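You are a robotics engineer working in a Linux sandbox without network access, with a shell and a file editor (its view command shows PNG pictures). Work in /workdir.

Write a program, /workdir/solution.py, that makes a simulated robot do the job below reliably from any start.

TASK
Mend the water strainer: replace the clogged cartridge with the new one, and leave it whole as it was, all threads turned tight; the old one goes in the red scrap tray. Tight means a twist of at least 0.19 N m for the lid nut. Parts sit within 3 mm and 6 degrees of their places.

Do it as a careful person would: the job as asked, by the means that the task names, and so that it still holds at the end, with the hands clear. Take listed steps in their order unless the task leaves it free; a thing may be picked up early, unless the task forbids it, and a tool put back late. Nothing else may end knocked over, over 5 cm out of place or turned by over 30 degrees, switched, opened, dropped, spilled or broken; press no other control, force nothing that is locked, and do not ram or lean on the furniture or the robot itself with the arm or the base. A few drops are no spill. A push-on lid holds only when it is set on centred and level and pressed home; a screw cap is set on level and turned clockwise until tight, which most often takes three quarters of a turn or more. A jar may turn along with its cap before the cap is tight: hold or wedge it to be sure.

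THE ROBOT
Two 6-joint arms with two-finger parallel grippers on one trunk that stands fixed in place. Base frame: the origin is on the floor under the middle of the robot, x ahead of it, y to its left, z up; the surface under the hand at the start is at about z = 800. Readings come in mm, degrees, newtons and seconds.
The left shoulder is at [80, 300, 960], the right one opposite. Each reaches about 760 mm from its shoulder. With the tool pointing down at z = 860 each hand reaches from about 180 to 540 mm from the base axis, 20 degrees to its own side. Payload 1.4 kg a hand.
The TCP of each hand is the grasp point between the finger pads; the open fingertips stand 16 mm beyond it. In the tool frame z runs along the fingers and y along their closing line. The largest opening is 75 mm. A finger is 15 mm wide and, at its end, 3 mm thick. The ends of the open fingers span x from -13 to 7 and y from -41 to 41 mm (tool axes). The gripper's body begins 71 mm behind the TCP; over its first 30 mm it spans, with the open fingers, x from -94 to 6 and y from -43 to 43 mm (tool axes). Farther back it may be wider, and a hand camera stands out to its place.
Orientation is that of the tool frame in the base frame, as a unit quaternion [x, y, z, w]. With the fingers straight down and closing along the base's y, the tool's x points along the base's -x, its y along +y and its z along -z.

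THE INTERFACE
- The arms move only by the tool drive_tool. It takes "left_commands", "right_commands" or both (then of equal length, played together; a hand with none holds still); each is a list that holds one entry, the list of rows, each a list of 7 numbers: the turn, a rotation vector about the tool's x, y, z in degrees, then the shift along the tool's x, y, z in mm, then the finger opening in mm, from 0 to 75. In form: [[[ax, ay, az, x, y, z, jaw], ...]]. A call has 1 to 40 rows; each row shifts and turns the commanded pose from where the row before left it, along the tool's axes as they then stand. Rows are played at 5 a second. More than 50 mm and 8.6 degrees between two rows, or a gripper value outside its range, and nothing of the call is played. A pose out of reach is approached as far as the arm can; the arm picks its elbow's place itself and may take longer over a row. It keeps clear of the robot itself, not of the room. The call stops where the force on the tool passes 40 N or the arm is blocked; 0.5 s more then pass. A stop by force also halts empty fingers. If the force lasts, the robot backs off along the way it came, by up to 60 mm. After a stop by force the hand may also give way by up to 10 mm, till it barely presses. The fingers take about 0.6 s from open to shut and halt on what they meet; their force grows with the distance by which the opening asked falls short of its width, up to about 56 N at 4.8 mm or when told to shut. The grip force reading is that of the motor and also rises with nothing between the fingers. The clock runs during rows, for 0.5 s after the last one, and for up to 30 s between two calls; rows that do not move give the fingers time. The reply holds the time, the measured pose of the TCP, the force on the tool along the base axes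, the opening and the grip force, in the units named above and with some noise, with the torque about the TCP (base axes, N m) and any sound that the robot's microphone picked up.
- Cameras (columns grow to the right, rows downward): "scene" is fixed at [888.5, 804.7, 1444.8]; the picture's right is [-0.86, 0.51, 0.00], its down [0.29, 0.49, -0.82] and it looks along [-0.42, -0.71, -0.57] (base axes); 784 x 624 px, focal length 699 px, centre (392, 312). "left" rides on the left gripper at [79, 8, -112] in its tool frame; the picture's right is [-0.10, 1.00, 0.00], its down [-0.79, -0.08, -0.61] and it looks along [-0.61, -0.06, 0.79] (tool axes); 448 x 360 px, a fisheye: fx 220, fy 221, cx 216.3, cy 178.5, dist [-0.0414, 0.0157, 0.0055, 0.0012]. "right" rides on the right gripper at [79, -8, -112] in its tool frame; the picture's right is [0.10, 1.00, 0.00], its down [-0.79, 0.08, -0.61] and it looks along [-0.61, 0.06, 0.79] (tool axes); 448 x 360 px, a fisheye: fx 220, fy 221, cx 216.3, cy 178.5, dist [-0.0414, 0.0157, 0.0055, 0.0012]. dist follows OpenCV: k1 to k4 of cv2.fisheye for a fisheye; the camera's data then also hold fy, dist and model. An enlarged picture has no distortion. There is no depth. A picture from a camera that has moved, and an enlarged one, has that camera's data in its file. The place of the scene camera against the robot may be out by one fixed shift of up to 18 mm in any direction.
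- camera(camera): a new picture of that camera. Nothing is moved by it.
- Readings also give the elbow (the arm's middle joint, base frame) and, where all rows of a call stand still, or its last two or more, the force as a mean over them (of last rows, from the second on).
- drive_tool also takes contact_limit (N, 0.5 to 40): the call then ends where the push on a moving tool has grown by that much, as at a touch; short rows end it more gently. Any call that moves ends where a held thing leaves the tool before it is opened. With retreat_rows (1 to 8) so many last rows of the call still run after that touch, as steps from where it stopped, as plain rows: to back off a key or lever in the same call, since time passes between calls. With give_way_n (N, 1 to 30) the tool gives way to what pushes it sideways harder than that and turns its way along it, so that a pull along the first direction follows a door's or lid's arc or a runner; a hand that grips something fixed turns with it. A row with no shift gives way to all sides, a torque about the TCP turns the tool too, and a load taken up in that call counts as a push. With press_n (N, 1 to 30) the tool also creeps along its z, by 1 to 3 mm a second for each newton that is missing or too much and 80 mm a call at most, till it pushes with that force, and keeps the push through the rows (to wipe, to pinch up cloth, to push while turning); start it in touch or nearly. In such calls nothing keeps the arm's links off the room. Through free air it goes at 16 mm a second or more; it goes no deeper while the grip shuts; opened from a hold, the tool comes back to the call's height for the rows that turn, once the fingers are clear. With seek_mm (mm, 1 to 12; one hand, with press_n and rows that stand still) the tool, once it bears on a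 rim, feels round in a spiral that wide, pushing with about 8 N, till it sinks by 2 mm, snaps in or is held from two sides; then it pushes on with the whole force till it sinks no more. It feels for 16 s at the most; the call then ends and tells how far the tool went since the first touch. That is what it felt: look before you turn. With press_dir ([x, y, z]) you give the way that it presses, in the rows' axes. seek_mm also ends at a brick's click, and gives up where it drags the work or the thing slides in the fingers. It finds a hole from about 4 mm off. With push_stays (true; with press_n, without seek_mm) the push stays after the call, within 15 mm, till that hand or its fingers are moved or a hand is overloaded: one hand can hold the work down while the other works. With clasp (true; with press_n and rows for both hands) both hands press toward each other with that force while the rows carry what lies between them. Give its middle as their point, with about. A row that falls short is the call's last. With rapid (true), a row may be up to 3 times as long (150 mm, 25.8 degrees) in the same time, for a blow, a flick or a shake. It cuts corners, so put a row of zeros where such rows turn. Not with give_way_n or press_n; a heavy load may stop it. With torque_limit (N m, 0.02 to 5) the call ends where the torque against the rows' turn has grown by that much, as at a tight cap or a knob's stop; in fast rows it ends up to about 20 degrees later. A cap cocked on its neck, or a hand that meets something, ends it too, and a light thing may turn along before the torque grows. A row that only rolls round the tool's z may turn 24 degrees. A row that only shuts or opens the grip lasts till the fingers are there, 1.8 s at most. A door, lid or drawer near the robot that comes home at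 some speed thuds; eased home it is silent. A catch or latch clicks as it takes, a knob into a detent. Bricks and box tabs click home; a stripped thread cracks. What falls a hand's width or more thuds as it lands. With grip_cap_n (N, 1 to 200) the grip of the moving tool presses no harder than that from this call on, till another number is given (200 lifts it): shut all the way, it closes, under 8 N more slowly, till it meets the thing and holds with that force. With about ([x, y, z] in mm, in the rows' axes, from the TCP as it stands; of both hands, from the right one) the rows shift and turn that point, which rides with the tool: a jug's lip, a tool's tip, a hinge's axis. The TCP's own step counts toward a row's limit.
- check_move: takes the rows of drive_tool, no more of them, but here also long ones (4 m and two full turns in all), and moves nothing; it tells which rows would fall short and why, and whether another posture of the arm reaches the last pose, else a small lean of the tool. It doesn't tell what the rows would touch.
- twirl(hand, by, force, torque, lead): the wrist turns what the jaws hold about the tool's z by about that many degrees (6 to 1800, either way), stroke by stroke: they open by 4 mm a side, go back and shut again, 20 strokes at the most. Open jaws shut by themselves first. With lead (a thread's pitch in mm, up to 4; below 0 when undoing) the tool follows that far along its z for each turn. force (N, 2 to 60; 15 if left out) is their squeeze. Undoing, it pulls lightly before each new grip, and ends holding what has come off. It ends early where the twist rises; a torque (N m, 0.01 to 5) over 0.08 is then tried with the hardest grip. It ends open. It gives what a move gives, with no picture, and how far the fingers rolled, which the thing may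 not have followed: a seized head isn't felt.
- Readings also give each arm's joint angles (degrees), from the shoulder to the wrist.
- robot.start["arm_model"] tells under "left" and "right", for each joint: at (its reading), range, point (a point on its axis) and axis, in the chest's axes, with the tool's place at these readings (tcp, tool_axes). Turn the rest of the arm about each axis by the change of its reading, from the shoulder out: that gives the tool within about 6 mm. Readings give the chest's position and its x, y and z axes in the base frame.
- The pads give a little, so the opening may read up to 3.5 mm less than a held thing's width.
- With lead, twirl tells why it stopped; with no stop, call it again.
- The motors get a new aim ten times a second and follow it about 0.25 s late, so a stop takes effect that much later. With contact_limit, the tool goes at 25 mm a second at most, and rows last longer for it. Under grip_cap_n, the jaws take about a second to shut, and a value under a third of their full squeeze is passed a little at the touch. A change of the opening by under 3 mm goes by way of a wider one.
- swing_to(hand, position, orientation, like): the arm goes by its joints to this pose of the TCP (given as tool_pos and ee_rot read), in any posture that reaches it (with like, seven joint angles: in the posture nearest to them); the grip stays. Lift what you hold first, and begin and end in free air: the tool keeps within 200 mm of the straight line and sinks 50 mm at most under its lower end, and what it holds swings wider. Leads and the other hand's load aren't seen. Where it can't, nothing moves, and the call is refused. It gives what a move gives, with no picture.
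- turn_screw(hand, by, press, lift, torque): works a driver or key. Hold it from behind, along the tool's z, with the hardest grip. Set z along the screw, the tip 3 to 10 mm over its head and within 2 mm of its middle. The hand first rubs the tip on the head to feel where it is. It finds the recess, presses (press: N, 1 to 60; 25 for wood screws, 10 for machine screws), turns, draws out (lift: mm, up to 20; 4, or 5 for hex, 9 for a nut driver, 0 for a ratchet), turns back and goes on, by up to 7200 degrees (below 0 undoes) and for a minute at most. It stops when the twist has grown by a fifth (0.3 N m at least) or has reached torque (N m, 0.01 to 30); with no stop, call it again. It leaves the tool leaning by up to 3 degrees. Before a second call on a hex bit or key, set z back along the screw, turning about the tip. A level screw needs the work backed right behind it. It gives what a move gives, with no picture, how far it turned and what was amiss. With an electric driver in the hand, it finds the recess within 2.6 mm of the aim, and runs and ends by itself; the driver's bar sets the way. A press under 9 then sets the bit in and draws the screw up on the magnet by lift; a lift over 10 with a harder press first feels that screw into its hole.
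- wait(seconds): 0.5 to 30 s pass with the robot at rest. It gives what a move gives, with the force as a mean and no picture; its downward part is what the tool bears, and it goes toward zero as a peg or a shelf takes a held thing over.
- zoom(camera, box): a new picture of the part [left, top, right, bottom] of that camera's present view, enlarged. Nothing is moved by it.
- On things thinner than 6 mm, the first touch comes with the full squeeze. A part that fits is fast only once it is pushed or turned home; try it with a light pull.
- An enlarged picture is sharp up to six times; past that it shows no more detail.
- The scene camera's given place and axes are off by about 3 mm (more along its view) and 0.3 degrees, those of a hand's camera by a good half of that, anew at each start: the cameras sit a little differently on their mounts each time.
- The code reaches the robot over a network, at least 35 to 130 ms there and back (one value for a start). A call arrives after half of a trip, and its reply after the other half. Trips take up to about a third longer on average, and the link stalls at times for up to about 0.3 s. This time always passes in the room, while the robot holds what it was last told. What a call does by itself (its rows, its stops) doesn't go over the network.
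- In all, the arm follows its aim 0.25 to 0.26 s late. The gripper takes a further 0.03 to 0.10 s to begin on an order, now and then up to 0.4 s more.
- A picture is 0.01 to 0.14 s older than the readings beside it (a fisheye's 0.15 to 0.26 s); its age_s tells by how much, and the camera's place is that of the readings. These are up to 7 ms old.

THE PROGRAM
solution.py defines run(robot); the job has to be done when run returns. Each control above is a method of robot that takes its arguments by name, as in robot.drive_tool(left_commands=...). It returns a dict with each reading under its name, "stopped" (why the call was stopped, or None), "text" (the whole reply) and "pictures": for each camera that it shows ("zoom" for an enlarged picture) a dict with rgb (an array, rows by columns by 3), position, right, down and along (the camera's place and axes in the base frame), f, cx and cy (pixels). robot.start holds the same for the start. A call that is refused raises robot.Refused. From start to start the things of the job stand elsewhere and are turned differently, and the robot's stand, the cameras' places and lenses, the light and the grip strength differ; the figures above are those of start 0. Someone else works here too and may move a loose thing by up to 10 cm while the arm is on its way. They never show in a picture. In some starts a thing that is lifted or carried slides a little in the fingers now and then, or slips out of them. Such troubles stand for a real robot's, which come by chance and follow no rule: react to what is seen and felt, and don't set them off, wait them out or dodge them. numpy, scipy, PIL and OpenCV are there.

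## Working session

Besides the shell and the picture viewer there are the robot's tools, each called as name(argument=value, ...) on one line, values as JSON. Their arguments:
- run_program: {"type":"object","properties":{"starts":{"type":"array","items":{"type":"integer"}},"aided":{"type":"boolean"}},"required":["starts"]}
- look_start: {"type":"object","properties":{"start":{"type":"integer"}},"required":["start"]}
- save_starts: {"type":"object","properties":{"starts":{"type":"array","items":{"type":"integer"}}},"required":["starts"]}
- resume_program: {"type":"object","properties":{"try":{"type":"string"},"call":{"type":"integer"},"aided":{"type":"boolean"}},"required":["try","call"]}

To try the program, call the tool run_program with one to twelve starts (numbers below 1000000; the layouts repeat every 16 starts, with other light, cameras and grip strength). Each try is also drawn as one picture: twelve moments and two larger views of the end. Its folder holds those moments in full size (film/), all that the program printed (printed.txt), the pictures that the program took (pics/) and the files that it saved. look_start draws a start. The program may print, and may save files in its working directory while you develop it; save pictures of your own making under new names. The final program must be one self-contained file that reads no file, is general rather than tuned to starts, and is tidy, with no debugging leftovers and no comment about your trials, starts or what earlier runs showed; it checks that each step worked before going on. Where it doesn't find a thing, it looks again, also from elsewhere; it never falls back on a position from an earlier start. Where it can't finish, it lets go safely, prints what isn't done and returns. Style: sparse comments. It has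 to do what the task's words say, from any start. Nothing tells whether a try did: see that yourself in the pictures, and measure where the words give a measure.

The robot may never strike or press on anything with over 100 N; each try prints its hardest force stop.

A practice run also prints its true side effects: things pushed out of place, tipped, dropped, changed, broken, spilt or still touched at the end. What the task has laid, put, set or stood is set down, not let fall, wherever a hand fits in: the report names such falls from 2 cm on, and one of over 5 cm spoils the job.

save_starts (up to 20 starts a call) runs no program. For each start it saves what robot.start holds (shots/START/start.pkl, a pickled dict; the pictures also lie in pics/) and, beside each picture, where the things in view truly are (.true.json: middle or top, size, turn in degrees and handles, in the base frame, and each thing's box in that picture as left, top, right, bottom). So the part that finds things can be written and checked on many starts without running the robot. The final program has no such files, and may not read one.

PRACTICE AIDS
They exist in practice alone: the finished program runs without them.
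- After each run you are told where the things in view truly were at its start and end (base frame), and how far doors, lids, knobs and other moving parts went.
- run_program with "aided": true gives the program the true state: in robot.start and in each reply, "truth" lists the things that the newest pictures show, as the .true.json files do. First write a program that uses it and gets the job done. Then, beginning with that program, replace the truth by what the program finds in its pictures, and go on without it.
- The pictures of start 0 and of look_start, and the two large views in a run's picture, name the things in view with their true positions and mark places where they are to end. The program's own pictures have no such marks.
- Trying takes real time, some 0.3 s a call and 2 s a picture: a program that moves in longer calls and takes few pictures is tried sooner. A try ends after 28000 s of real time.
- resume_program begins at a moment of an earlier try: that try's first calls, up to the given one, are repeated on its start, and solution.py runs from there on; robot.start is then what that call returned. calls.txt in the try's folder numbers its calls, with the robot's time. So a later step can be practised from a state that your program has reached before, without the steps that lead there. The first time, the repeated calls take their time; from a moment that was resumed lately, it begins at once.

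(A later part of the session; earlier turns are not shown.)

```bash
cd /workdir && cat src/a_geom.py src/c_arm.py src/dev.py src/e_x6.py src/e_all.py
```

```text
import cv2
import numpy as np
from scipy.ndimage import map_coordinates
from scipy.spatial.transform import Rotation

TABLE = 800.0
UP = np.array([0, 0, 1.0])


class Trouble(Exception):
    """A step that could not be done."""


# ---------------------------------------------------------------- geometry

def rot(v):
    return cv2.Rodrigues(np.radians(np.asarray(v, float)))[0]


def rotvec(R):
    return Rotation.from_matrix(R).as_rotvec(degrees=True)


def yawed(angle):
    return rot([0, 0, angle])


def yaw_of(R):
    return np.degrees(np.arctan2(R[1, 0], R[0, 0]))


def tilt_of(R):
    return np.degrees(np.arccos(np.clip(R[2, 2], -1, 1)))


def wrap(angle, period=360):
    return (angle + period / 2) % period - period / 2


def pose(p=(0, 0, 0), R=np.eye(3)):
    T = np.eye(4)
    T[:3, :3], T[:3, 3] = R, p
    return T


def upright(point, yaw=0):
    """The pose of a thing that stands on the bench below the point."""
    return pose([point[0], point[1], TABLE], yawed(yaw))


def carry(T, points):
    return np.asarray(points, float) @ T[:3, :3].T + T[:3, 3]


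def shifted(T, d):
    return pose(T[:3, 3] + d, T[:3, :3])


def raised(T, dz):
    return shifted(T, UP * dz)


def gap(A, B):
    """The shift and turn, in base axes, that take pose A to pose B."""
    return np.r_[B[:3, 3] - A[:3, 3], rotvec(B[:3, :3] @ A[:3, :3].T)]


def line(A, B, step=20.0, turn=6.0):
    d = gap(A, B)
    n = int(max(1, np.ceil(np.linalg.norm(d[:3]) / step), np.ceil(np.linalg.norm(d[3:]) / turn)))
    return [pose(A[:3, 3] + d[:3] * k / n, rot(d[3:] * k / n) @ A[:3, :3]) for k in range(1, n + 1)]


PINCH = np.array([0, 0, 10.0])


def hand_pose(point, yaw, lean):
    """Fingers down at `point`, their tips leaning toward the heading `yaw`."""
    R = yawed(yaw) @ rot([0, -lean, 0]) @ np.diag([-1.0, 1, -1])
    return pose(np.asarray(point, float) - R @ PINCH, R)


inv = np.linalg.inv


class Chain:
    """The six moving joints of one arm."""
    MOVING = [0, 1, 3, 4, 5, 6]

    def __init__(self, start, side):
        model = start['arm_model'][side]
        chest = pose(start['chest position'], np.array(start['chest axes']).T)
        self.q0 = np.array(model['at'])[self.MOVING]
        self.low, self.high = np.array(model['range'])[self.MOVING].T
        self.points = carry(chest, np.array(model['point'])[self.MOVING])
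        axes = np.array(model['axis'])[self.MOVING] @ chest[:3, :3].T
        self.axes = axes / np.linalg.norm(axes, axis=1)[:, None]
        tool = Rotation.from_matrix(chest[:3, :3] @ np.array(model['tool_axes']).T).as_matrix()
        self.tool = pose(carry(chest, model['tcp']), tool)

    def forward(self, q, jacobian=False):
        R, t, axes, points = np.eye(3), np.zeros(3), [], []
        for axis, point, angle in zip(self.axes, self.points, q - self.q0):
            axes.append(R @ axis)
            points.append(R @ point + t)
            R = R @ rot(axis * angle)
            t = points[-1] - R @ point
        T = pose(t, R) @ self.tool
        if not jacobian:
            return T
        return T, np.vstack([np.radians(np.cross(axes, T[:3, 3] - points)).T, np.transpose(axes)])

    def inverse(self, T, q):
        for _ in range(30):
            now, J = self.forward(q, True)
            e = gap(now, T)
            if np.abs(e).max() < .01:
                return q
            d = np.linalg.solve(J.T @ J + 1e-3 * np.eye(6), J.T @ e)
            q = q + d * min(1, 25 / np.abs(d).max())
            q[2] = max(q[2], 13.0)
        return None


# ---------------------------------------------------------------- one arm

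FRICTION = np.array([.3, 1.1, 1.05, .85, .55, .65])
PLAY = np.array([.16, .05, .05, .09, .14, .07])
HEAVY = np.array([0, 1, 1, 0, 0, 0], bool)
ELBOW_UP = np.array([0, 35, 70, 65, 90, 0.0])


class Arm:
    """Moves a hand to true poses, allowing for the joints' friction, play and offsets."""

    def __init__(self, robot, side):
        self.robot, self.side = robot, side
        self.chain = Chain(robot.start, side)
        self.shoulder = self.chain.points[0]
        self.bias, self.slack, self.mount = np.zeros(6), np.zeros(6), np.zeros(3)
        self.lag = {1: FRICTION.copy(), -1: -FRICTION}
        self.q = self.chain.q0.copy()
        self.take(robot.start)
        self.aim, self.anchor, self.command, self.in_step = self.q.copy(), self.q.copy(), self.read, True
        self.sag, self.sightings = 0, []
        self.jaw = min(self.width, 75.0)
        self.lens = View(robot.start['pictures'][side], inv(self.read))
        self.camera_error(robot.start['pictures'][side])

    def take(self, reply):
        def get(name):
            return reply[f'{self.side}_{name}']
        self.reply = reply
        self.read = pose(get('tool_pos'), Rotation.from_quat(get('ee_rot')).as_matrix())
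        joints = np.array(get('joint angles'))[Chain.MOVING]
        q = self.chain.inverse(self.read, joints)
        q = joints if q is None else q
        self.slack = np.clip(self.slack + q - self.q, -PLAY, PLAY)
        self.q, self.width = q, get('grip_width')
        self.force = np.array(reply.get(f'{self.side}_mean force', get('ft_force')))
        self.torque = np.array(get('ft_torque'))

    @property
    def T(self):
        return self.chain.forward(self.q + self.bias - self.slack)

    @property
    def pinch(self):
        return carry(self.T, PINCH)

    @property
    def frame(self):
        """The hand's pose as its camera has it."""
        return self.T @ pose(self.mount)

    def levers(self, point, q=None):
        """How a point riding on the hand shifts and turns for a degree of each joint."""
        T, J = self.chain.forward((self.q if q is None else q) + self.bias, True)
        return np.vstack([J[:3] + np.radians(np.cross(J[3:].T, point - T[:3, 3])).T, J[3:]])

    def heading(self, point):
        return np.degrees(np.arctan2(point[1] - self.shoulder[1], point[0] - self.shoulder[0]))

    def angle(self, T):
        """How far a hand at this pose is turned from the arm's heading."""
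        return wrap(yaw_of(T) + 180 - self.heading(carry(T, PINCH)))

    def joints_for(self, T, seed=None):
        """The readings at which the hand truly has this pose, or None."""
        if seed is None:
            heading, seed = self.heading(T[:3, 3]), ELBOW_UP.copy()
            seed[[0, 5]] = np.array([heading, wrap(heading + 180 - yaw_of(T))]) * np.sign(self.chain.axes[0][2])
        q = self.chain.inverse(T, seed + self.bias)
        return None if q is None else q - self.bias

    def room(self, q):
        """Degrees left to the nearest limit."""
        if q is None:
            return -99.0
        return min((q - self.chain.low).min(), (self.chain.high - q).min(), (q[2] - 20) / 2)

    def within_reach(self, T, room=6):
        """The pose, drawn toward the shoulder as far as is needed to keep the elbow bent."""
        inward = -2 * yawed(self.heading(T[:3, 3]))[:, 0]
        for k in range(80):
            if self.room(self.joints_for(shifted(T, k * inward))) > room:
                return shifted(T, k * inward)
        raise Trouble('a pose is out of reach')

    def route(self, path):
        qs = [self.q]
        for T in path:
            qs.append(self.joints_for(T, qs[-1]))
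            if self.room(qs[-1]) < -2:
                raise Trouble('a pose is out of reach')
        return qs[1:]

    def lead(self, q, way=np.zeros(6)):
        """The aim that brings the joints to q when they move this way; an idle shoulder and elbow keep their place."""
        lag = np.select([way > 0, way < 0], [self.lag[1], self.lag[-1]], (self.lag[1] + self.lag[-1]) / 2)
        aim = np.where(HEAVY & (way == 0), self.anchor, q) + lag + self.droop(q)
        return np.clip(aim, self.chain.low + .3, self.chain.high - .3)

    def droop(self, q):
        return self.sag * self.levers(carry(self.chain.forward(q + self.bias), PINCH), q)[2] if self.sag else 0

    def play(self, aims, still=0, jaw=None, **options):
        """Sends the aims as rows, rounded here so that the commanded pose stays known, and then rows that stand still."""
        self.jaw = self.jaw if jaw is None else jaw
        rows, command = [], self.command
        for aim in aims:
            for T in line(command, self.chain.forward(aim), 45, 25 if options.get('rapid') else 8.4):
                step = inv(command) @ T
                turn, shift = rotvec(step[:3, :3]).round(2), step[:3, 3].round(1)
                rows.append([*turn, *shift])
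                command = command @ pose(shift, rot(turn))
        rows = [[float(v) for v in (*row, self.jaw)] for row in rows + [[0] * 6] * still]
        in_step, self.in_step = self.in_step, False
        t0, q0 = NOW[0], self.q  # DEV
        for k in range(0, len(rows), 40):
            self.take(self.robot.drive_tool(**{f'{self.side}_commands': [rows[k:k + 40]]}, **options))
            if self.reply['stopped'] or 'out of reach' in self.reply['text']:
                log('STOP', self.reply['stopped'], self.reply['text'][:300], self.reply['text'][-300:])  # DEV
                self.aim, self.anchor, self.command = self.q.copy(), self.q.copy(), self.read
                raise Trouble('a move was stopped')
        self.aim, self.command, self.in_step = aims[-1], command, in_step
        note(self, q0, aims, t0, options)  # DEV
        if NOW[0] - t0 > len(rows) * .2 + 2.2: log('   SLOW', len(rows), '%.1f' % (NOW[0] - t0), self.q)  # DEV

    def drive(self, qs, still=3, learn=True, **options):
        """Runs through these joint readings, each aim leading by the friction of its joint."""
        way, run, last, aims = np.zeros(6), np.zeros(6), self.q.copy(), []
        for q in qs:
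            moved = np.abs(q - last) > .2
            new = np.where(moved, np.sign(q - last), way)
            run = np.where(new == way, run, 0) + np.abs(q - last) * moved
            way, last = new, np.where(moved, q, last)
            aims.append(self.lead(q + way * PLAY, way))
        self.play(aims, still, **options)
        self.anchor = np.where(way == 0, self.anchor, self.q)
        self.slack = np.where(run > 1.2, way * PLAY, self.slack)
        if learn and still > 1:
            for s in (1, -1):
                k = (way == s) & (run > 1.2)
                self.lag[s][k] += .3 * np.clip(self.aim - self.q - self.droop(self.q) - self.lag[s], -.8, .8)[k]

    def move(self, *poses, step=20.0, **options):
        path = [self.T]
        for T in poses:
            path += line(path[-1], T, step)
        self.drive(self.route(path[1:]), **options)

    def swivel(self, path, press=0, draw=0, **options):
        """Turns the hand about a pinch point with the wrist; the shoulder may press, or draw up toward the end."""
        q, qs, free = self.q.copy(), [], [0, 3, 4, 5]
        kept = np.eye(6)[[0, 1, 3, 5]]
        kept[2, 3:] = yawed(self.heading(self.pinch))[:, 0]
        up = np.eye(6)[1] / self.levers(self.pinch)[2, 1]
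        for k, T in enumerate(path):
            q += up * draw / 8 * (k >= len(path) - 8)
            for _ in range(3):
                now = self.chain.forward(q + self.bias)
                point = carry(now, PINCH)
                error = np.r_[carry(T, PINCH) - point, gap(now, T)[3:]]
                q[free] += np.linalg.solve(kept @ self.levers(point, q)[:, free], kept @ error)
            qs.append(q - up * press)
        self.drive(qs, **options)

    def dip(self, depth, tries=4):
        """Lowers the hand on a known arc by the shoulder alone, pushing a little harder while it falls short."""
        down = -np.eye(6)[1] / self.levers(self.pinch)[2, 1]
        goal, way = self.pinch[2] - depth, np.sign(depth)
        for k in range(tries):
            left = self.pinch[2] - goal + way * 3 * k
            self.drive([self.q + down * left * f for f in np.linspace(0, 1, int(abs(left) / 3) + 2)[1:]], learn=False)
            if way * (self.pinch[2] - goal) < 1.8:
                return

    def nudge(self, point, error):
        """Shifts a point on the hand by a small (x, y) or (x, y, turn) with the wrist alone."""
        n, before = len(error), self.q
        d = np.zeros(6)
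        d[3:3 + n] = np.linalg.solve(self.levers(point)[[0, 1, 5][:n], 3:3 + n], error)
        way = np.sign(d) * (np.abs(d) > [9, 9, 9, .05, .05, .2])
        d = np.where(way == 0, 0, d + way * PLAY - self.slack)
        push = self.lead(before + d, way)
        self.play([push] * 4 + [self.lead(before + d)])
        for s in (1, -1):
            stuck = s * (self.q - before) < np.minimum(.2, .4 * np.abs(d))
            change = np.where(stuck, s * .25, .4 * (before + d - self.q))
            self.lag[s] = np.clip(self.lag[s] + change * (way == s), s * FRICTION - .8, s * FRICTION + .8)
        log('   nudge', d[3:] * 10, (self.q - before) * 10, self.lag[1][3:] * 10, self.lag[-1][3:] * 10)  # DEV

    def rest(self, jaw=None, rows=1):
        """Stops pushing: the aim goes to where the arm is."""
        self.play([self.lead(self.q)], rows - 1, jaw)

    def resync(self):
        """After a stop the commanded pose is unknown; a swing to the present pose sets it anew."""
        q, read = self.q, self.read
        self.take(self.robot.swing_to(hand=self.side, position=read[:3, 3].tolist(),
                                      orientation=Rotation.from_matrix(read[:3, :3]).as_quat().tolist(),
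                                      like=self.reply[f'{self.side}_joint angles']))
        self.aim, self.anchor, self.command, self.in_step = q, self.q.copy(), read, True

    def camera_error(self, data):
        """The part of the camera's given place that does not ride with the hand, fitted over all its pictures."""
        self.sightings.append(np.c_[np.eye(3), self.read[:3, :3], data['position'] - self.read[:3, 3]])
        rows = np.vstack(self.sightings)
        weights = np.ones(len(rows))
        for _ in range(3):
            A = np.vstack([rows * weights[:, None], .2 * np.eye(3, 7)])
            x = np.linalg.lstsq(A[:, :6], A[:, 6], rcond=None)[0]
            weights = 1 / np.hypot(1, (rows[:, :6] @ x - rows[:, 6]) / .4)
        if np.abs(rows[-3:, :6] @ x - rows[-3:, 6]).max() > .7: log('   MOVING', rows[-3:, :6] @ x - rows[-3:, 6], x)  # DEV
        return x[:3]

    def look(self, points=None):
        """A picture from the hand, enlarged on the points if any are given."""
        if points is not None:
            u = self.lens.project(carry(inv(self.T), points))
            h, w = self.lens.mask.shape
            half = np.clip(np.ptp(u, axis=0).max() / 2 + 4, 32, 115)
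            x, y = np.clip((u.min(0) + u.max(0)) / 2, [half + 40, half], [w - 40 - half, h - half])
            box = [int(v) for v in (x - half, y - half, x + half, y + half)]
            data = self.robot.zoom(camera=self.side, box=box)['pictures']['zoom']
        else:
            data = self.robot.camera(camera=self.side)['pictures'][self.side]
        view = View(data, self.frame @ inv(self.read) @ pose(-self.camera_error(data)))
        view.cover_fingers(self.T, self.width)
        return view


class Whereabouts:
    """Kalman filter for each arm's joint offsets and camera mount, and the strainer's x, y and heading."""

    def __init__(self, arms):
        self.arms, self.x = arms, np.array([420, 0, -90.0])
        self.P = np.diag([0] * 6 + [1.2] * 3 + [0] * 6 + [1.2] * 3 + [200, 200, 90.0]) ** 2
        for k, arm in enumerate(arms):
            spread = inv(arm.chain.forward(ELBOW_UP, True)[1]) @ np.diag([6, 6, 4, 3, 3, 3.0])
            self.P[9 * k:9 * k + 6, 9 * k:9 * k + 6] = spread @ spread.T

    @property
    def T(self):
        return pose([*self.x[:2], TABLE], yawed(self.x[2]))

    def loosen(self, mm):
        self.P[18:, 18:] += np.diag([mm, mm, .7 * mm]) ** 2

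    def update(self, arm, fit):
        """Takes in the strainer's pose as a picture from this arm gave it."""
        k = 9 * self.arms.index(arm)
        in_hand = inv(arm.frame) @ fit.T
        self.P[k:k + 6, k:k + 6] += np.diag([.1, .07, .07, .1, .1, .1]) ** 2
        prior, shift = np.r_[np.concatenate([np.r_[a.bias, a.mount] for a in self.arms]), self.x], np.zeros(21)
        for step in range(5):
            seen = arm.frame @ in_hand
            H = np.zeros((6, 21))
            H[:, k:k + 6] = -arm.levers(seen[:3, 3])
            H[:3, k + 6:k + 9] = -arm.T[:3, :3]
            H[[0, 1, 5], [18, 19, 20]] = 1
            weight = inv(H @ self.P @ H.T + fit.spread + .01 * np.eye(6))
            off = np.r_[seen[:3, 3] - self.T[:3, 3], rotvec(seen[:3, :3] @ yawed(-yaw_of(seen)))[:2],
                        wrap(yaw_of(seen) - self.x[2])] + H @ shift
            if step == 0 and off @ weight @ off > 30:
                log('   gate', off, off @ weight @ off)  # DEV
                self.loosen(np.abs(off[[0, 1, 5]]).max() * 2)
                self.P[k:k + 6, k:k + 6] += np.eye(6) * (np.abs(off[2:5]).max() / 5) ** 2
                continue
            gain = self.P @ H.T @ weight
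            shift = gain @ off
            first, second = self.arms
            first.bias, first.mount, second.bias, second.mount, self.x = np.split(prior + shift, [6, 9, 15, 18])
        self.P -= gain @ H @ self.P

# ---- development hooks
import pickle, os, time
np.set_printoptions(linewidth=200, suppress=True, precision=1)
_out = open('out.txt', 'w', buffering=1); _n = [0]; CALLS = [0]; TRUTH = {}; NOW = [0]
def log(*a): print('[%d|%.0f]' % (CALLS[0], NOW[0]), *a, file=_out)
def shot(tag, view, *fits):
    im = view.rgb.copy()
    cs, _ = cv2.findContours(view.mask, cv2.RETR_LIST, cv2.CHAIN_APPROX_SIMPLE); cv2.drawContours(im, cs, -1, (0, 255, 255), 1)
    for f in fits:
        for u, h in zip(f.u, f.hits):
            if np.abs(u).max() < 3000: cv2.circle(im, (int(u[0] * 16 - 8), int(u[1] * 16 - 8)), 9, (0, 255, 0) if h > .4 else (255, 0, 0), -1, cv2.LINE_AA, 4)
    cv2.putText(im, '%d %s ' % (CALLS[0], tag) + ' '.join('%.2f' % f.score for f in fits), (5, 18), 0, .6, (255, 255, 0), 2)
    os.makedirs('dbg', exist_ok=True); _n[0] += 1
    cv2.imwrite('dbg/%03d_%d_%s.jpg' % (_n[0], CALLS[0], tag), im[..., ::-1], [cv2.IMWRITE_JPEG_QUALITY, 92])
    d = {k: v for k, v in view.__dict__.items() if k != 'layers'}
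    pickle.dump((d, [f.T for f in fits], dict(TRUTH)), open('dbg/%03d_%d_%s.pkl' % (_n[0], CALLS[0], tag), 'wb'))
class Spy:
    def __init__(s, robot): s._r = robot; s.start = robot.start; s.Refused = robot.Refused; s.note(robot.start)
    def note(s, r):
        NOW[0] = r.get('t', NOW[0])
        if 'truth' in r:
            nuts = [o for o in r['truth'] if o['name'] == 'lid nut']
            TRUTH.update({o['name']: o for o in r['truth']}); TRUTH['nuts'] = nuts
    def __getattr__(s, name):
        def call(**k):
            r = getattr(s._r, name)(**k); CALLS[0] += 1; s.note(r)
            for l in r.get('text', '').split('\n'):
                if any(w in l for w in ('sound', 'thud', 'crack', 'click')): log('SOUND', l[:150])
            return r
        return call
def tr(*names):
    out = []
    for n in names:
        for o in (TRUTH.get('nuts', []) if n == 'nuts' else [TRUTH[k] for k in TRUTH if n in k and k != 'nuts' and 'centre' in TRUTH[k]]):
            out.append('%s %s y%d t%d' % (o['name'][-8:], [int(v) for v in o['centre']], o.get('yaw', 0), o.get('tilt', 0)))
    return ' | '.join(out)
import traceback
def tb(): return ' < '.join('%s:%d' % (f.name, f.lineno) for f in traceback.extract_tb(__import__('sys').exc_info()[2])[:0:-1])
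def nut_truth(job, nut):
    c = job.seat(nut)[:3, 3]; n = TRUTH.get('nuts')
    if not n: return ''
    o = min(n, key=lambda o: np.hypot(*(o['centre'][:2] - c[:2]))); return '%s y%d t%d' % ([int(v) for v in o['centre']], o['yaw'], o['tilt'])
def barepic(job, bare, T, part):
    im = np.dstack([bare * 120] * 3).astype(np.uint8)
    im[distance_from(job.strainer.T, (100, 26)) <= 0] = (0, 200, 255)
    for o in job.parts:
        if o.T is not None: im[distance_from(o.T, o.size) <= 0] = (255, 255, 255)
    im[distance_from(T, part.size) <= 0] = (0, 255, 0)
    os.makedirs('dbg', exist_ok=True); _n[0] += 1; cv2.imwrite('dbg/%03d_%d_map.jpg' % (_n[0], CALLS[0]), im[::-1, ::-1])
_notes = open('notes.pkl', 'wb')
def note(arm, q0, aims, t0, options):
    who = [f.name for f in traceback.extract_stack()[-6:-2]]
    pickle.dump(dict(call=CALLS[0], t0=t0, t=NOW[0], side=arm.side, q0=q0, aims=np.array(aims), q=arm.q, force=arm.force, torque=arm.torque, width=arm.width, jaw=arm.jaw, options=options, who=who, up=arm.lag[1].copy(), down=arm.lag[-1].copy(), joints=arm.reply[arm.side + '_joint angles'], read=arm.read), _notes); _notes.flush()

def dev_steps(job, steps):
    job.forced = False
    plain = job.examine
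    FAKE = os.environ.get('FAKE')
    def examine(part, T, reach, tilts):
        if FAKE and part is not job.tray and part.T is not None:
            f = Fit(T, .9, None); f.tilt = part.tilt if job.forced else {5: 0, 16: 0, 106: 90}.get(part.tilt, part.tilt); return f
        return plain(part, T, reach, [part.tilt] if job.forced else tilts)
    job.examine = examine
    if FAKE: job.holds = lambda part: True; job.check_hold = lambda: None
    def state(part): return tr('new c') if part is job.new else tr('nuts')
    def once(f):
        def g():
            if not done: done.append(1); f()
        done = []
        return g
    def tumble(part, n):
        def f():
            job.find(part); job.forced = True; part.lay(360)
            try:
                for k in range(n + 2):
                    if part.tilt <= 360 - 90 * n: break
                    job.pick(part, ()); job.park(); part.lay(round(part.tilt / 90) * 90)
                    job.find(part); log('TUMBLED', part.tilt, state(part))
            finally:
                job.forced = False; part.upset = True
                if not job.held:
                    if FAKE and part.tilt == 270: part.T = part.T @ pose(R=yawed(180))
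                    part.lay(360 - part.tilt if FAKE else 0)
        return once(f)
    def drop(part, where, lean):
        def f():
            job.fetch(part, job.stations(part)); arm = job.arm
            p = where(); job.travel(hand_pose(p, arm.heading(p), lean)); arm.rest(60, 3); arm.rest(rows=5)
            raise Trouble('let fall')
        return once(f)
    def restore(part):
        def f():
            job.fetch(part, job.stations(part)); job.park(); job.find(part); log('RESTORED', part.tilt, state(part))
        return f
    def free(part, z):
        def f():
            T = job.free_spot(part, job.arm, job.bare); return T[:3, 3] + UP * z
        return f
    nut, new = job.nuts[0], job.new
    out = steps[:2] + [('tumble new', tumble(new, 1)), ('restore new', restore(new)), steps[2],
            ('tumble nut', tumble(nut, 2)), ('restore nut', restore(nut))]
    if not FAKE:
        out += [('drop nut on lid', drop(nut, lambda: job.on_strainer(36, 85), 10)), ('restore nut', restore(nut)),
            ('drop new', drop(new, free(new, 95), 55)), ('restore new', restore(new))]
    return out
def dev_steps(job, steps): return steps
```

```bash
cd /workdir && cat src/b_vision.py
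```

```text
# ---------------------------------------------------------------- pictures

LIGHT, BRASS, RED, BLUE, BROWN = range(5)
CELL = 2.5
GRID = np.dstack(np.meshgrid(np.arange(150, 660, CELL), np.arange(-640, 520, CELL), indexing='ij'))


class View:
    """One picture with its camera; `fix` takes the read frame to the estimated true one."""

    def __init__(self, data, fix=np.eye(4)):
        self.rgb = data['rgb']
        self.eye = carry(fix, data['position'])
        self.axes = np.array([data['right'], data['down'], data['along']]) @ fix[:3, :3].T
        self.f = np.array([data['f'], data.get('fy', data['f'])])
        self.centre = np.array([data['cx'], data['cy']])
        self.dist = data.get('dist')
        self.mask = np.zeros(self.rgb.shape[:2], np.uint8)
        r, g, b = np.moveaxis(cv2.GaussianBlur(self.rgb.astype(np.float32), (0, 0), .7), -1, 0)
        total = r + g + b + 45
        hue = (g - b) / np.maximum(r - b, 1)
        brown = np.clip(1.6 - np.abs(hue - .39) / .13, 0, 1) * np.clip(((r - b) / total - .04) / .06, 0, 1)
        self.layers = [np.log(total), 3 * (r + .5 * g - 1.5 * b) / total,
                       1.5 * (2 * r - g - b) / total, 3 * (b - r) / total, .6 * brown]

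    def project(self, points):
        c = (np.asarray(points, float) - self.eye) @ self.axes.T
        if self.dist is None:
            return self.centre + self.f * c[..., :2] / np.maximum(c[..., 2:], 1)
        r = np.linalg.norm(c[..., :2], axis=-1, keepdims=True) + 1e-9
        t = np.arctan2(r, c[..., 2:])
        t = t * (1 + sum(k * t ** (2 * i + 2) for i, k in enumerate(self.dist)))
        return self.centre + self.f * c[..., :2] * t / r

    def scale(self, points):
        """Pixels to a millimetre at these points."""
        d = np.asarray(points) - self.eye
        return self.f[0] / np.maximum(d @ self.axes[2] if self.dist is None else np.linalg.norm(d, axis=-1), 30)

    def shows(self, u):
        h, w = self.mask.shape
        x, y = np.clip(u[..., 0], 0, w - 1).astype(int), np.clip(u[..., 1], 0, h - 1).astype(int)
        inside = self.dist is None or np.linalg.norm(u - self.centre, axis=-1) < .93 * self.f[0]
        return (x > 2) & (y > 2) & (x < w - 3) & (y < h - 3) & inside & (self.mask[y, x] == 0)

    def cover(self, points):
        u = np.clip(self.project(points), -5e3, 5e3)
        cv2.fillConvexPoly(self.mask, cv2.convexHull(np.int32(u)), 1)

    def cover_fingers(self, T, jaw):
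        sections = [(17, (-7, 5), (-1.5, 4)), (-20, (-25, 8), (-1.5, 14)), (-60, (-70, 9), (-1.5, 34))]
        for s in (-1, 1):
            self.cover(carry(T, [[x, s * (jaw / 2 + y), z] for z, xs, ys in sections for x in xs for y in ys]))
        self.cover(carry(T, [[x, y, z] for x in (-90, -40, 8) for y in (-72, -36, 0, 36, 72) for z in (-62, -150)]))

    def plan(self, height):
        """The colour layers laid out over the bench at this height, and which cells are in sight."""
        u = self.project(np.dstack([GRID, np.full(GRID.shape[:2], TABLE + height)]))
        return [sample(layer, u) for layer in self.layers], self.shows(u)

    def colour(self, points):
        u = self.project(points)
        u = u[self.shows(u)]
        return np.array([np.median(sample(layer, u)) if len(u) else np.nan for layer in self.layers])


def sample(layer, u):
    return map_coordinates(layer, [u[..., 1] - .5, u[..., 0] - .5], order=1, mode='nearest')


# ---------------------------------------------------------------- shapes and their edges
# A solid is an upright prism: middle x, y, half sizes, corner radius, foot and top.

def disc(x, r, z0, z1):
    return (x, 0, r, r, r, z0, z1)


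def outline(solid, z, step):
    x, y, hx, hy, r = solid[:5]
    points, normals = [], []
    for k, (sx, sy) in enumerate([(1, 1), (-1, 1), (-1, -1), (1, -1)]):
        corner = np.array([x + sx * (hx - r), y + sy * (hy - r)])
        n = max(2, int(r * np.pi / 2 / step))
        a = (k + (np.arange(n) + .5) / n) * np.pi / 2
        normals.append(np.c_[np.cos(a), np.sin(a)])
        points.append(corner + r * normals[-1])
        out = np.array([np.cos((k + 1) * np.pi / 2), np.sin((k + 1) * np.pi / 2)])
        length = 2 * ((hy if k % 2 else hx) - r)
        n = int(length / step)
        normals.append(np.tile(out, (n, 1)))
        points.append(corner + r * out + np.outer((np.arange(n) + .5) / max(n, 1) * length, [-out[1], out[0]]))
    points, normals = np.vstack(points), np.vstack(normals)
    return np.c_[points, np.full(len(points), z)], np.c_[normals, np.zeros(len(points))]


def hidden(points, eye, solids):
    d = eye - points
    d /= np.linalg.norm(d, axis=1)[:, None]
    Q = points[:, None] + d[:, None] * np.r_[1:12:1.0, 12:110:2.5][None, :, None]
    out = np.zeros(len(points), bool)
    for x, y, hx, hy, r, z0, z1 in solids:
        ax = np.maximum(np.abs(Q[..., 0] - x) - hx + r, 0)
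        ay = np.maximum(np.abs(Q[..., 1] - y) - hy + r, 0)
        out |= ((np.hypot(ax, ay) < r - .05) & (Q[..., 2] > z0 + .05) & (Q[..., 2] < z1 - .05)).any(1)
    return out


class Edges:
    """Edge samples seen from `eye`: place, way out, way along, colour layer, and whether the inside is higher."""

    def __init__(self, eye, solids):
        self.eye, self.solids, self.rows = eye, list(solids), []

    def add(self, points, out, along, layer, sign):
        n = len(points)
        self.rows.append(np.c_[points, np.broadcast_to(out, (n, 3)), np.broadcast_to(along, (n, 3)),
                               np.full(n, layer), np.full(n, sign)])

    def rim(self, solid, z, layer, sign, side='all', out=None, step=2.0):
        P, N = outline(solid, z, step)
        facing = ((self.eye - P) * N).sum(1) / np.linalg.norm(self.eye - P, axis=1)
        k = {'all': facing > -2, 'near': facing > .06, 'far': facing < -.02}[side]
        self.add(P[k], N[k] if out is None else out, np.cross(UP, N[k]), layer, sign)

    def flanks(self, solid, layer, sign, step=2.0):
        P, N = outline(solid, solid[5], .3 if solid[2] < 30 else 1)
        facing = ((self.eye - P) * N).sum(1)
        z = np.arange(solid[5] + step / 2, solid[6], step)
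        for i in np.nonzero(facing * np.roll(facing, -1) < 0)[0]:
            self.add(np.c_[np.tile(P[i, :2], (len(z), 1)), z], N[i], UP, layer, sign)

    def end(self, solid, way, layer, sign, step=2.0):
        """The part of the outline that the solid's top (way 1) or foot (way -1) makes."""
        z = solid[6] if way > 0 else solid[5]
        if (self.eye[2] - z) * way > 0:
            self.rim(solid, z, layer, sign, 'far', step=step)
        else:
            self.rim(solid, z, layer, sign, 'near', way * UP, step)

    def silhouette(self, solid, layer, sign, step=2.0):
        for way in (1, -1):
            self.end(solid, way, layer, sign, step)
        self.flanks(solid, layer, sign, step)

    def visible(self):
        E = np.vstack(self.rows)
        return E[~hidden(E[:, :3] + .15 * E[:, 3:6], self.eye, self.solids)]


STUD_X, STUD_TOP, WELL_FLOOR, BODY_TOP, LID_TOP = 56.0, 61.0, 8.0, 42.0, 50.0
BODY = (0, 0, 70, 25.9, 6, .6, BODY_TOP)
BARBS = [(s * 85, 0, 16, 10, 1, 11, 31) for s in (-1, 1)]


def lid_solids(z):
    return [(0, 0, 70, 26.1, 6, z, z + 7.8), disc(0, 22, z + 7.8, z + 24)]


def knurl(x, z):
    return disc(x, 12.2, z + 5.1, z + 15.05)


def strainer_shape(lid, tight, loose):
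    """The body, with the lid if it is on and tight nuts at these x; loose nuts only hide what is behind them."""
    def edges(eye):
        e = Edges(eye, [BODY] + BARBS + [disc(x, 13.5, 54, 72) for x in loose])
        e.rim(BODY, BODY[5], BRASS, 1, 'near', -UP)
        e.flanks(BODY, BRASS, 1)
        if lid:
            e.solids += lid_solids(BODY_TOP)
            e.rim(BODY, BODY_TOP - .1, BRASS, 1, 'near', UP)
            e.rim(e.solids[-2], e.solids[-2][6], LIGHT, 1)
        else:
            e.solids += [disc(0, 16.5, BODY_TOP, 59)]
            e.rim(BODY, BODY_TOP - .2, BRASS, 1, 'far')
            e.rim(BODY, BODY_TOP - .3, LIGHT, 1, 'near')
            for s in (-1, 1):
                e.flanks(disc(s * STUD_X, 2.95, 50, 59), BRASS, -1, 1)
        for x in tight:
            e.solids.append(knurl(x, LID_TOP))
            e.silhouette(e.solids[-1], LIGHT, -1, 1.5)
        return e.visible()
    return edges


def lid_shape(eye):
    e = Edges(eye, lid_solids(0))
    e.rim(e.solids[0], 7.8, LIGHT, 1)
    for s in (-1, 1):
        e.rim(disc(s * STUD_X, 3.7, 0, 8), 7.9, LIGHT, -1, step=.7)
    e.flanks(e.solids[1], LIGHT, 0)
    return e.visible()


def nut_shape(eye):
    slope = (eye[2] - 10.5) / np.hypot(*eye[:2])
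    way = 1 if slope > 0 else -1
    grip, neck = knurl(0, .45 - .45 * way), disc(0, 6, 0, 5)
    e = Edges(eye, [grip, neck])
    e.silhouette(grip, LIGHT, -1, 1)
    if abs(slope) > .25:
        e.rim(grip, 10.5 + 4.55 * way, LIGHT, 1, 'near', step=1)
        e.rim(disc(0, 11.2, 0, 16), 10.5 + 5.5 * way, LIGHT, -1, 'near', step=1)
    if abs(slope) > .5:
        e.rim(disc(0, 3.2, 0, 16), 15.06 if way > 0 else -.05, LIGHT, -1, step=.6)
    else:
        e.end(neck, -1, LIGHT, -1, .6)
        e.flanks(neck, LIGHT, -1, .6)
    return e.visible()


def new_shape(eye):
    ring, pleats, cap = disc(0, 15.9, .6, 3), disc(0, 15.45, 3, 47), disc(0, 15.9, 47, 49.7)
    e = Edges(eye, [pleats, cap])
    e.end(cap, 1, LIGHT, 1, .8)
    e.flanks(pleats, LIGHT, 0, 1.5)
    e.rim(disc(0, 15.3, 3, 47) if eye[2] > 3 else ring, 3.7, BLUE, -1, 'near', -UP, 1.5)
    e.end(ring, -1, BLUE, 1, 1.5)
    return e.visible()


def old_shape(eye):
    e = Edges(eye, [disc(0, 15.6, .5, 49.7)])
    e.silhouette(e.solids[0], BROWN, 1, 1.2)
    return e.visible()


def tray_shape(eye):
    e = Edges(eye, [(0, 0, 60, 60, 9, .5, 29.5)])
    e.silhouette(e.solids[0], RED, 1)
    return e.visible()


def posed(shape, T):
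    """The shape set at the pose T."""
    def edges(eye):
        E = shape(carry(inv(T), eye))
        return np.c_[carry(T, E[:, :3]), E[:, 3:6] @ T[:3, :3].T, E[:, 6:9] @ T[:3, :3].T, E[:, 9:]]
    return edges


def corners(T, size, margin=0):
    hx, hy = size[0] + margin, size[1] + margin
    return carry(T, [[x, y, z] for x in (-hx, hx) for y in (-hy, hy) for z in (0, size[2])])


# ---------------------------------------------------------------- fitting a shape to a picture

def in_picture(view, E, T):
    P = carry(T, E[:, :3])
    u = view.project(P)
    along = view.project(P + .1 * E[:, 6:9] @ T[:3, :3].T) - u
    n = np.c_[along[:, 1], -along[:, 0]] / (np.linalg.norm(along, axis=1)[:, None] + 1e-9)
    out = view.project(P + .1 * E[:, 3:6] @ T[:3, :3].T) - u
    return P, u, n * np.sign((out * n).sum(1))[:, None]


def signed(values, sign):
    """Edge response with the expected polarity; sign 0 takes either."""
    return np.where(sign == 0, np.abs(values), values * sign)


def candidates(view, shape, T, reach, turns=(0,), lifts=(0,), step=2.5, keep=3):
    """The best poses on a grid round T, by the agreement of edge directions."""
    blur = max(1.0, .6 * step * view.scale(T[:3, 3]))
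    fields = []
    for layer in view.layers:
        gy, gx = np.gradient(layer)
        fields.append(cv2.GaussianBlur(np.dstack([gx, gy]) / (np.hypot(gx, gy) + .05)[..., None], (0, 0), blur) * blur)
    fields = np.array(fields)
    h, w = view.mask.shape
    g = step * np.arange(-int(reach / step), int(reach / step) + 1)
    shifts = np.array([[x, y, 0] for x in g for y in g])
    found = []
    for turn in turns:
        turned = pose(T[:3, 3], yawed(turn) @ T[:3, :3])
        E = shape(carry(inv(turned), view.eye))
        E = E[::1 + len(E) // 200]
        for dz in lifts:
            P, _, n = in_picture(view, E, raised(turned, dz))
            U = view.project(P[None] + shifts[:, None])
            G = fields[E[:, 9].astype(int), np.clip(U[..., 1], 0, h - 1).astype(int), np.clip(U[..., 0], 0, w - 1).astype(int)]
            score = (np.clip(signed(-(G * n).sum(-1), E[:, 10]), -.3, .8) * view.shows(U)).mean(1)
            found += [(score[i], shifted(turned, shifts[i] + UP * dz)) for i in np.argsort(-score)[:keep]]
    return [T for _, T in sorted(found, key=lambda f: -f[0])[:keep]]


class Fit:
    def __init__(self, T, score, spread):
        self.T, self.score, self.spread = T, score, spread


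def refine(view, shape, T, prior, sigma, widths=(3, 2, 1.5, 1, .7, .5, .4, .4)):
    """Pulls the shape's edges onto the picture's; sigma says how far it may stray from the prior."""
    stiffness = 1 / np.array(sigma, float) ** 2
    for k, width in enumerate(widths):
        if k % 3 == 0:
            E = shape(carry(inv(T), view.eye))
        P, u, n = in_picture(view, E, T)
        px = view.scale(P)
        w = np.maximum(width * px, 1.2)
        offsets = np.linspace(-2, 2, 33) * w[:, None]
        U = u[:, None] + offsets[..., None] * n[:, None]
        g = np.zeros(offsets.shape)
        for layer in set(E[:, 9].astype(int)):
            m = E[:, 9] == layer
            half = .75 * n[m, None]
            g[m] = sample(view.layers[layer], U[m] - half) - sample(view.layers[layer], U[m] + half)
        g = np.maximum(signed(g, E[:, 10:11]), 0)
        best = np.arange(len(g)), (g ** 2 * np.exp(-.5 * (offsets / w[:, None]) ** 2)).argmax(1)
        peak = g ** 3 * (np.abs(offsets - offsets[best][:, None]) <= np.maximum(1.5, w / 4)[:, None]) + 1e-12
        d = (peak * offsets).sum(1) / peak.sum(1)
        shown = view.shows(u)
        trust = shown * g[best] ** 2 / (g[best] ** 2 + .06 ** 2)
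        moves = [np.broadcast_to(a, P.shape) for a in np.eye(3)] + [np.radians(np.cross(a, P - T[:3, 3])) for a in np.eye(3)]
        J = np.array([((view.project(P + .1 * m) - u) * n).sum(1) * 10 for m in moves]).T
        pull, x = gap(T, prior), np.zeros(6)
        for _ in range(4):
            weight = trust / (1 + ((d - J @ x) / (.6 * w)) ** 2) / (3 * w) ** 2
            spread = inv(J.T @ (J * weight[:, None]) + np.diag(stiffness))
            x = spread @ (J.T @ (weight * d) + stiffness * pull)
        T = pose(T[:3, 3] + x[:3], rot(x[3:]) @ T[:3, :3])
    hits = trust * np.exp(-.5 * ((d - J @ x) / np.maximum(.5 * px, 1)) ** 2)
    fit = Fit(T, hits.sum() / max(shown.sum(), .4 * len(shown), 1), spread)
    fit.__dict__.update(u=u, hits=hits, res=(d - J @ x) / px, E=E, J=J, px=px, n=n, P=P, weight=weight)  # DEV
    return fit


def locate(view, shape, T, sigma, reach, turns=(0,), lifts=(0,), step=2.5):
    starts = candidates(view, shape, T, reach, turns, lifts, step) + [T]
    return max((refine(view, shape, S, T, sigma) for S in starts), key=lambda fit: fit.score)


# ---------------------------------------------------------------- searching the bench

def patches(mask, least):
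    """Middles of the mask's connected patches of at least so many square millimetres, largest first."""
    mask = cv2.morphologyEx(mask.astype(np.uint8), cv2.MORPH_CLOSE, np.ones((5, 5)))
    n, labels = cv2.connectedComponents(mask)
    cells = sorted((GRID[labels == k] for k in range(1, n)), key=len, reverse=True)
    return [c.mean(0) for c in cells if len(c) * CELL ** 2 >= least]


def brass_patches(view):
    layers, shown = view.plan(22)
    return patches(shown & (layers[BRASS] > .45) & (layers[RED] < .75 * layers[BRASS]), 500)


def red_patches(view):
    layers, shown = view.plan(20)
    return patches(shown & (layers[RED] > .75) & (layers[RED] > .8 * layers[BRASS]), 3000)


def round_tops(view, height, radius, layer, sign, keep=6):
    """Places where a level disc of this radius stands out at this height, best first."""
    layers, shown = view.plan(height)
    slopes = np.gradient(cv2.GaussianBlur(layers[layer], (0, 0), .7))
    n = int(radius / CELL) + 3
    d = np.mgrid[-n:n + 1, -n:n + 1] * CELL
    r = np.hypot(*d) + 1e-6
    ring = np.exp(-.5 * ((r - radius) / 2.0) ** 2)
    score = sum(cv2.filter2D(g * shown / (np.hypot(*slopes) + .06), -1, -sign * ring * way / r / ring.sum())
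                for g, way in zip(slopes, d))
    peaks = (score == cv2.dilate(score, np.ones((11, 11)))) & (score > .15)
    return list(GRID[peaks][np.argsort(-score[peaks])][:keep])


def bare_bench(view):
    """Cells that show the bench's own dark blue."""
    layers, shown = view.plan(0)
    light, blue = (cv2.medianBlur(layers[k], 5) for k in (LIGHT, BLUE))
    bench = shown & (blue > .15) & (np.abs(GRID[..., 0] - 400) < 150)
    if bench.sum() < 500:
        return np.zeros_like(shown)
    return shown & (blue > .5 * np.median(blue[bench])) & (light < np.median(light[bench]) + .6)


def near_edge(bare):
    """The row of cells at which the bench begins."""
    rows = bare.sum(1)
    return np.argmax(rows > .4 * rows.max())


def in_the_way(view, cells):
    """Those of the cells that show a thing, which has sharp edges, rather than the bench or its sheen."""
    layers, shown = view.plan(0)
    square = np.ones((5, 5))
    light, blue = (cv2.morphologyEx(cv2.medianBlur(layers[k], 3), cv2.MORPH_GRADIENT, square[:3, :3]) for k in (LIGHT, BLUE))
    edged = cv2.dilate(np.uint8(cells & shown & ((light > .45) | (blue > .25))), square)
    return cv2.morphologyEx(edged & (cells & shown & ~bare_bench(view)), cv2.MORPH_OPEN, square[:4, :4]) > 0


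def distance_from(T, size, points=GRID):
    """How far points on the bench lie from a thing's footprint."""
    return np.linalg.norm(np.maximum(np.abs((points - T[:2, 3]) @ yawed(yaw_of(T))[:2, :2]) - size[:2], 0), axis=-1)


def nut_guesses(view, last, level):
    return [raised(upright(p), level) for p in round_tops(view, level + 15, 12, LIGHT, -1)]


def cartridge_guesses(layer):
    def guesses(view, last, level):
        standing = round_tops(view, level + 50.5, 16, layer, 1, 4)
        lying = round_tops(view, level + 16, 19, layer, 1, 0 if last is None else 4)
        return [raised(upright(p), level) for p in standing + lying]
    return guesses


def tray_guesses(view, last, level):
    return [upright(p) for p in red_patches(view)]


def lid_guesses(view, last, level):
    T = upright(last[:3, 3], yaw_of(last))
    if not level:
        return candidates(view, lid_shape, T, 125, range(-90, 90, 12), step=5)
    tilts = [(0, 0, 0), (20, 0, 0), (-20, 0, 0), (0, 15, 0), (0, -15, 0)]
    fits = [locate(view, lid_shape, raised(T, level) @ pose(R=rot(tilt)), (40, 40, 20, 12, 12, 20), 52, range(-30, 31, 10),
                   (-18, 0, 18), 4) for tilt in tilts]
    return [fit.T for fit in sorted(fits, key=lambda fit: -fit.score)[:2]]
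```

```bash
cd /workdir && ls runs | tail -8; for s in 4 12; do d=$(ls -d runs/023*_$s 2>/dev/null || ls -d runs/023*$s); echo $d; done; ls -d runs/023*
```

```text
022_start30
022_start9
023_start10
023_start12
023_start14
023_start3
023_start4
023_start9
runs/023_start14 runs/023_start4
runs/023_start12
runs/023_start10
runs/023_start12
runs/023_start14
runs/023_start3
runs/023_start4
runs/023_start9
```

```bash
cd /workdir && grep -A6 -m2 STOP runs/023_start4/out.txt | cut -c1-420; echo; echo ---- 3; grep -E '=====|TROUBLE|STOP|LOST|FOUND|SOUND|gate|spot|set |pick|grasp|TUMBLED|RESTORED|end' runs/023_start3/out.txt | cut -c1-200 | head -90
```

```text
[69|128] STOP None t: 128.5
left_tool_pos: [229.8, 299.2, 1007.5]
left_ee_rot: [-0.004, 0.996, -0.003, 0.09]
left_ft_force: [0.1, 0.1, -0.1]
left_ft_torque: [0.0, 0.06, 0.0]
left_grip_width: 75.1
left_grasp_force: 0.1
--
[79|144] STOP None t: 144.5
left_tool_pos: [229.8, 299.1, 1007.5]
left_ee_rot: [-0.005, 0.996, -0.003, 0.09]
left_ft_force: [0.7, -0.3, 0.0]
left_ft_torque: [0.07, 0.04, -0.02]
left_grip_width: 75.1
left_grasp_force: 0.1

---- 3
[0|0] ===== raise the hands
[2|3] ===== find the parts
[23|29] spot the lid [357.5 -47.5] -91 58
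[23|29] ===== tumble new
[24|29] pick the new cartridge 360 10 0
[34|46] grasp the new cartridge 30.4 [-5.5 -1.  -0.6]
[35|48] spot the new cartridge 360 [ 325. -165.] 0 True
[37|52] spot the new cartridge 360 [ 325. -165.] 0 True
[42|61] set [ 321.  -166.6  802.5] [ 325. -165.  800.] [-3.  -1.9 11.4]
[47|67] TUMBLED 360 artridge [312, -171, 825] y-97 t0
[47|67] pick the new cartridge 360 38 -0
[56|79] grasp the new cartridge 30.6 [-0.1 -0.7  0.7]
[57|81] spot the new cartridge 286 [ 412.5 -477.5] -90 False
[60|95] spot the new cartridge 286 [ 412.5 -477.5] -90 False
[62|104] set [ 412.4 -477.1  800. ] [ 412.5 -477.5  800. ] [-0.8 -0.4  1.5]
[67|110] TUMBLED 270 artridge [408, -474, 816] y151 t90
[67|110] ===== restore new
[67|110] pick the new cartridge 0 10 -0
[69|115] pick the new cartridge 90 38 85
[79|135] grasp the new cartridge 30.4 [-0.4 -1.   0. ]
[80|138] spot the new cartridge 16 [ 325. -165.] 80 False
[83|150] spot the new cartridge 16 [ 325. -165.] 80 False
[85|156] set [ 323.  -166.2  801.4] [ 325. -165.  800.] [-0.8  0.6  3.1]
[90|161] pick the new cartridge 0 10 0
[99|178] grasp the new cartridge 29.8 [-1.5 -0.2 -1. ]
[100|181] spot the new cartridge [335.   72.5] -91 46
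[102|184] spot the new cartridge [335.   72.5] -91 46
[107|194] set [334.1  70.9 802.3] [335.   72.5 800. ] [-3.5 -4.4  3.8]
[112|199] RESTORED 0 artridge [325, 69, 825] y179 t0
[112|199] ===== take off the first nut
[125|222] grasp a nut 23.5 [-2.2 -1.2  0.3]
[130|234] grasp a nut 23.3 [-0.7 -0.2  0.7]
[135|247] grasp a nut 23.5 [ 0.6 -0.7  0.4]
[140|260] grasp a nut 23.9 [0.1 1.5 0.3]
[145|273] grasp a nut 23.7 [-1.   0.6  0. ]
[150|286] grasp a nut 23.2 [-1.7 -0.8  0.1]
[155|299] grasp a nut 23.4 [-0.7  0.7  0. ]
[166|320] grasp a nut 23.6 [2.7 0.6 1.7]
[167|327] spot a nut [ 375. -165.] -92 43
[169|332] spot a nut [ 375. -165.] -92 43
[171|336] set [ 369.8 -165.7  799.8] [ 375. -165.  800.] [-0.7  0.3  5.3]
[176|342] ===== tumble nut
[177|342] pick a nut 360 38 -0
[184|352] grasp a nut 23.9 [ 0.3  0.3 -0.4]
[185|355] spot a nut 286 [ 425. -465.] -90 False
[187|365] spot a nut 286 [ 425. -465.] -90 False
[189|373] STOP stopped in row 10 (right hand): the held thing left the tool; the commanded pose is now the measured one t: 372.6
left_grasp_force: 0.1
[189|373] TROUBLE Trouble('a move was stopped') play:668 < drive:682 < move:694 < set_down:1396 < park:1462 < f:1814 < g:1805
[189|373] LOST a nut [ 424.6 -465.   811.2] lid nut [406, -428, 813] y-64 t141 | lid nut [451, 6, 858] y-91 t0 | lid nut [406, -428, 813] y-64 t141
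[196|383] ===== restore nut
[196|383] pick a nut 0 10 0
[218|437] FOUND a nut 40 [ 407.9 -421.9  799.1] -13 lid nut [406, -428, 813] y-64 t141 | lid nut [451, 6, 858] y-91 t0 | lid nut [406, -428, 813] y-64 t141
[218|437] pick a nut 40 10 -84
[227|459] grasp a nut 23.4 [-1.2  0.8 -0.1]
[228|462] spot a nut 40 [ 362.5 -165. ] -80 True
[231|475] spot a nut 40 [ 325. -165.] -80 True
[233|478] spot a nut 40 [ 375.  -477.5] -80 True
[235|484] spot a nut 40 [ 375.  -477.5] -80 True
[237|490] set [ 376.6 -478.   799.6] [ 375.  -477.5  800. ] [0.8 0.2 1.3]
[242|496] pick a nut 180 38 -0
[250|517] grasp a nut 23.6 [ 0.  -0.3 -0.5]
[251|519] spot a nut 106 [ 425. -465.] -90 False
[254|530] spot a nut 106 [ 425. -465.] -90 False
[256|538] set [ 425.8 -464.8  799.8] [ 425. -465.  800.] [0.  0.1 1. ]
[287|588] FOUND a nut 0 [456.7   4.3 853.1] -0 lid nut [410, -489, 808] y-67 t0 | lid nut [451, 6, 858] y-91 t0 | lid nut [410, -489, 808] y-67 t0
[287|588] pick a nut 0 15 -0
[297|629] grasp a nut 23.4 [-1.1 -0.1 -0.2]
[298|631] spot a nut [ 375. -165.] -92 43
[301|635] spot a nut [ 340.  -167.5] -92 44
[304|638] spot a nut [ 452.5 -465. ] -92 45
[306|642] STOP stopped in row 7 (right hand): the held thing left the tool; the commanded pose is now the measured one t: 642.4
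left_grasp_force: 0.1
[306|642] TROUBLE Trouble('a move was stopped') play:668 < drive:682 < move:694 < travel:1004 < park:1455 < f:1830
[306|642] LOST a nut [ 371.  -282.8  860.7] lid nut [410, -489, 808] y-67 t0 | lid nut [325, -207, 858] y-38 t0 | lid nut [410, -489, 808] y-67 t0
[311|646]    gate [ -70.1 -152.8    3.     0.3    0.2  -83. ] 11444.025877804275
[311|646] pick a nut 0 10 -30
[322|651] FOUND a nut 0 [ 333.3 -204.5  849.9] -0 lid nut [410, -489, 808] y-67 t0 | lid nut [325, -207, 858] y-38 t0 | lid nut [410, -489, 808] y-67 t0
[322|651] pick a nut 0 10 -15
[329|690] grasp a nut 23.6 [0.1 0.4 0.5]
[330|691] spot a nut [ 325.  -462.5] -175 43
[332|696] STOP stopped in row 9 (right hand): the held thing left the tool; the commanded pose is now the measured one t: 695.6
left_grasp_force: 0.1
[332|696] TROUBLE Trouble('a move was stopped') play:668 < drive:682 < move:694 < travel:1004 < park:1455 < f:1830
[332|696] LOST a nut [ 334.7 -397.6  873.2] lid nut [422, -510, 808] y-102 t0 | lid nut [324, -334, 855] y-10 t52 | lid nut [422, -510, 808] y-102 t0
[349|723] TROUBLE Trouble('the strainer is not to be seen') seek_strainer:1081 < recover:1745
[365|748] TROUBLE Trouble('the strainer is not to be seen') seek_strainer:1081 < recover:1745
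[381|772] TROUBLE Trouble('the strainer is not to be seen') seek_strainer:1081 < recover:1745
[397|798] TROUBLE Trouble('the strainer is not to be seen') seek_strainer:1081 < recover:1745
[413|824] TROUBLE Trouble('the strainer is not to be seen') seek_strainer:1081 < recover:1745
```

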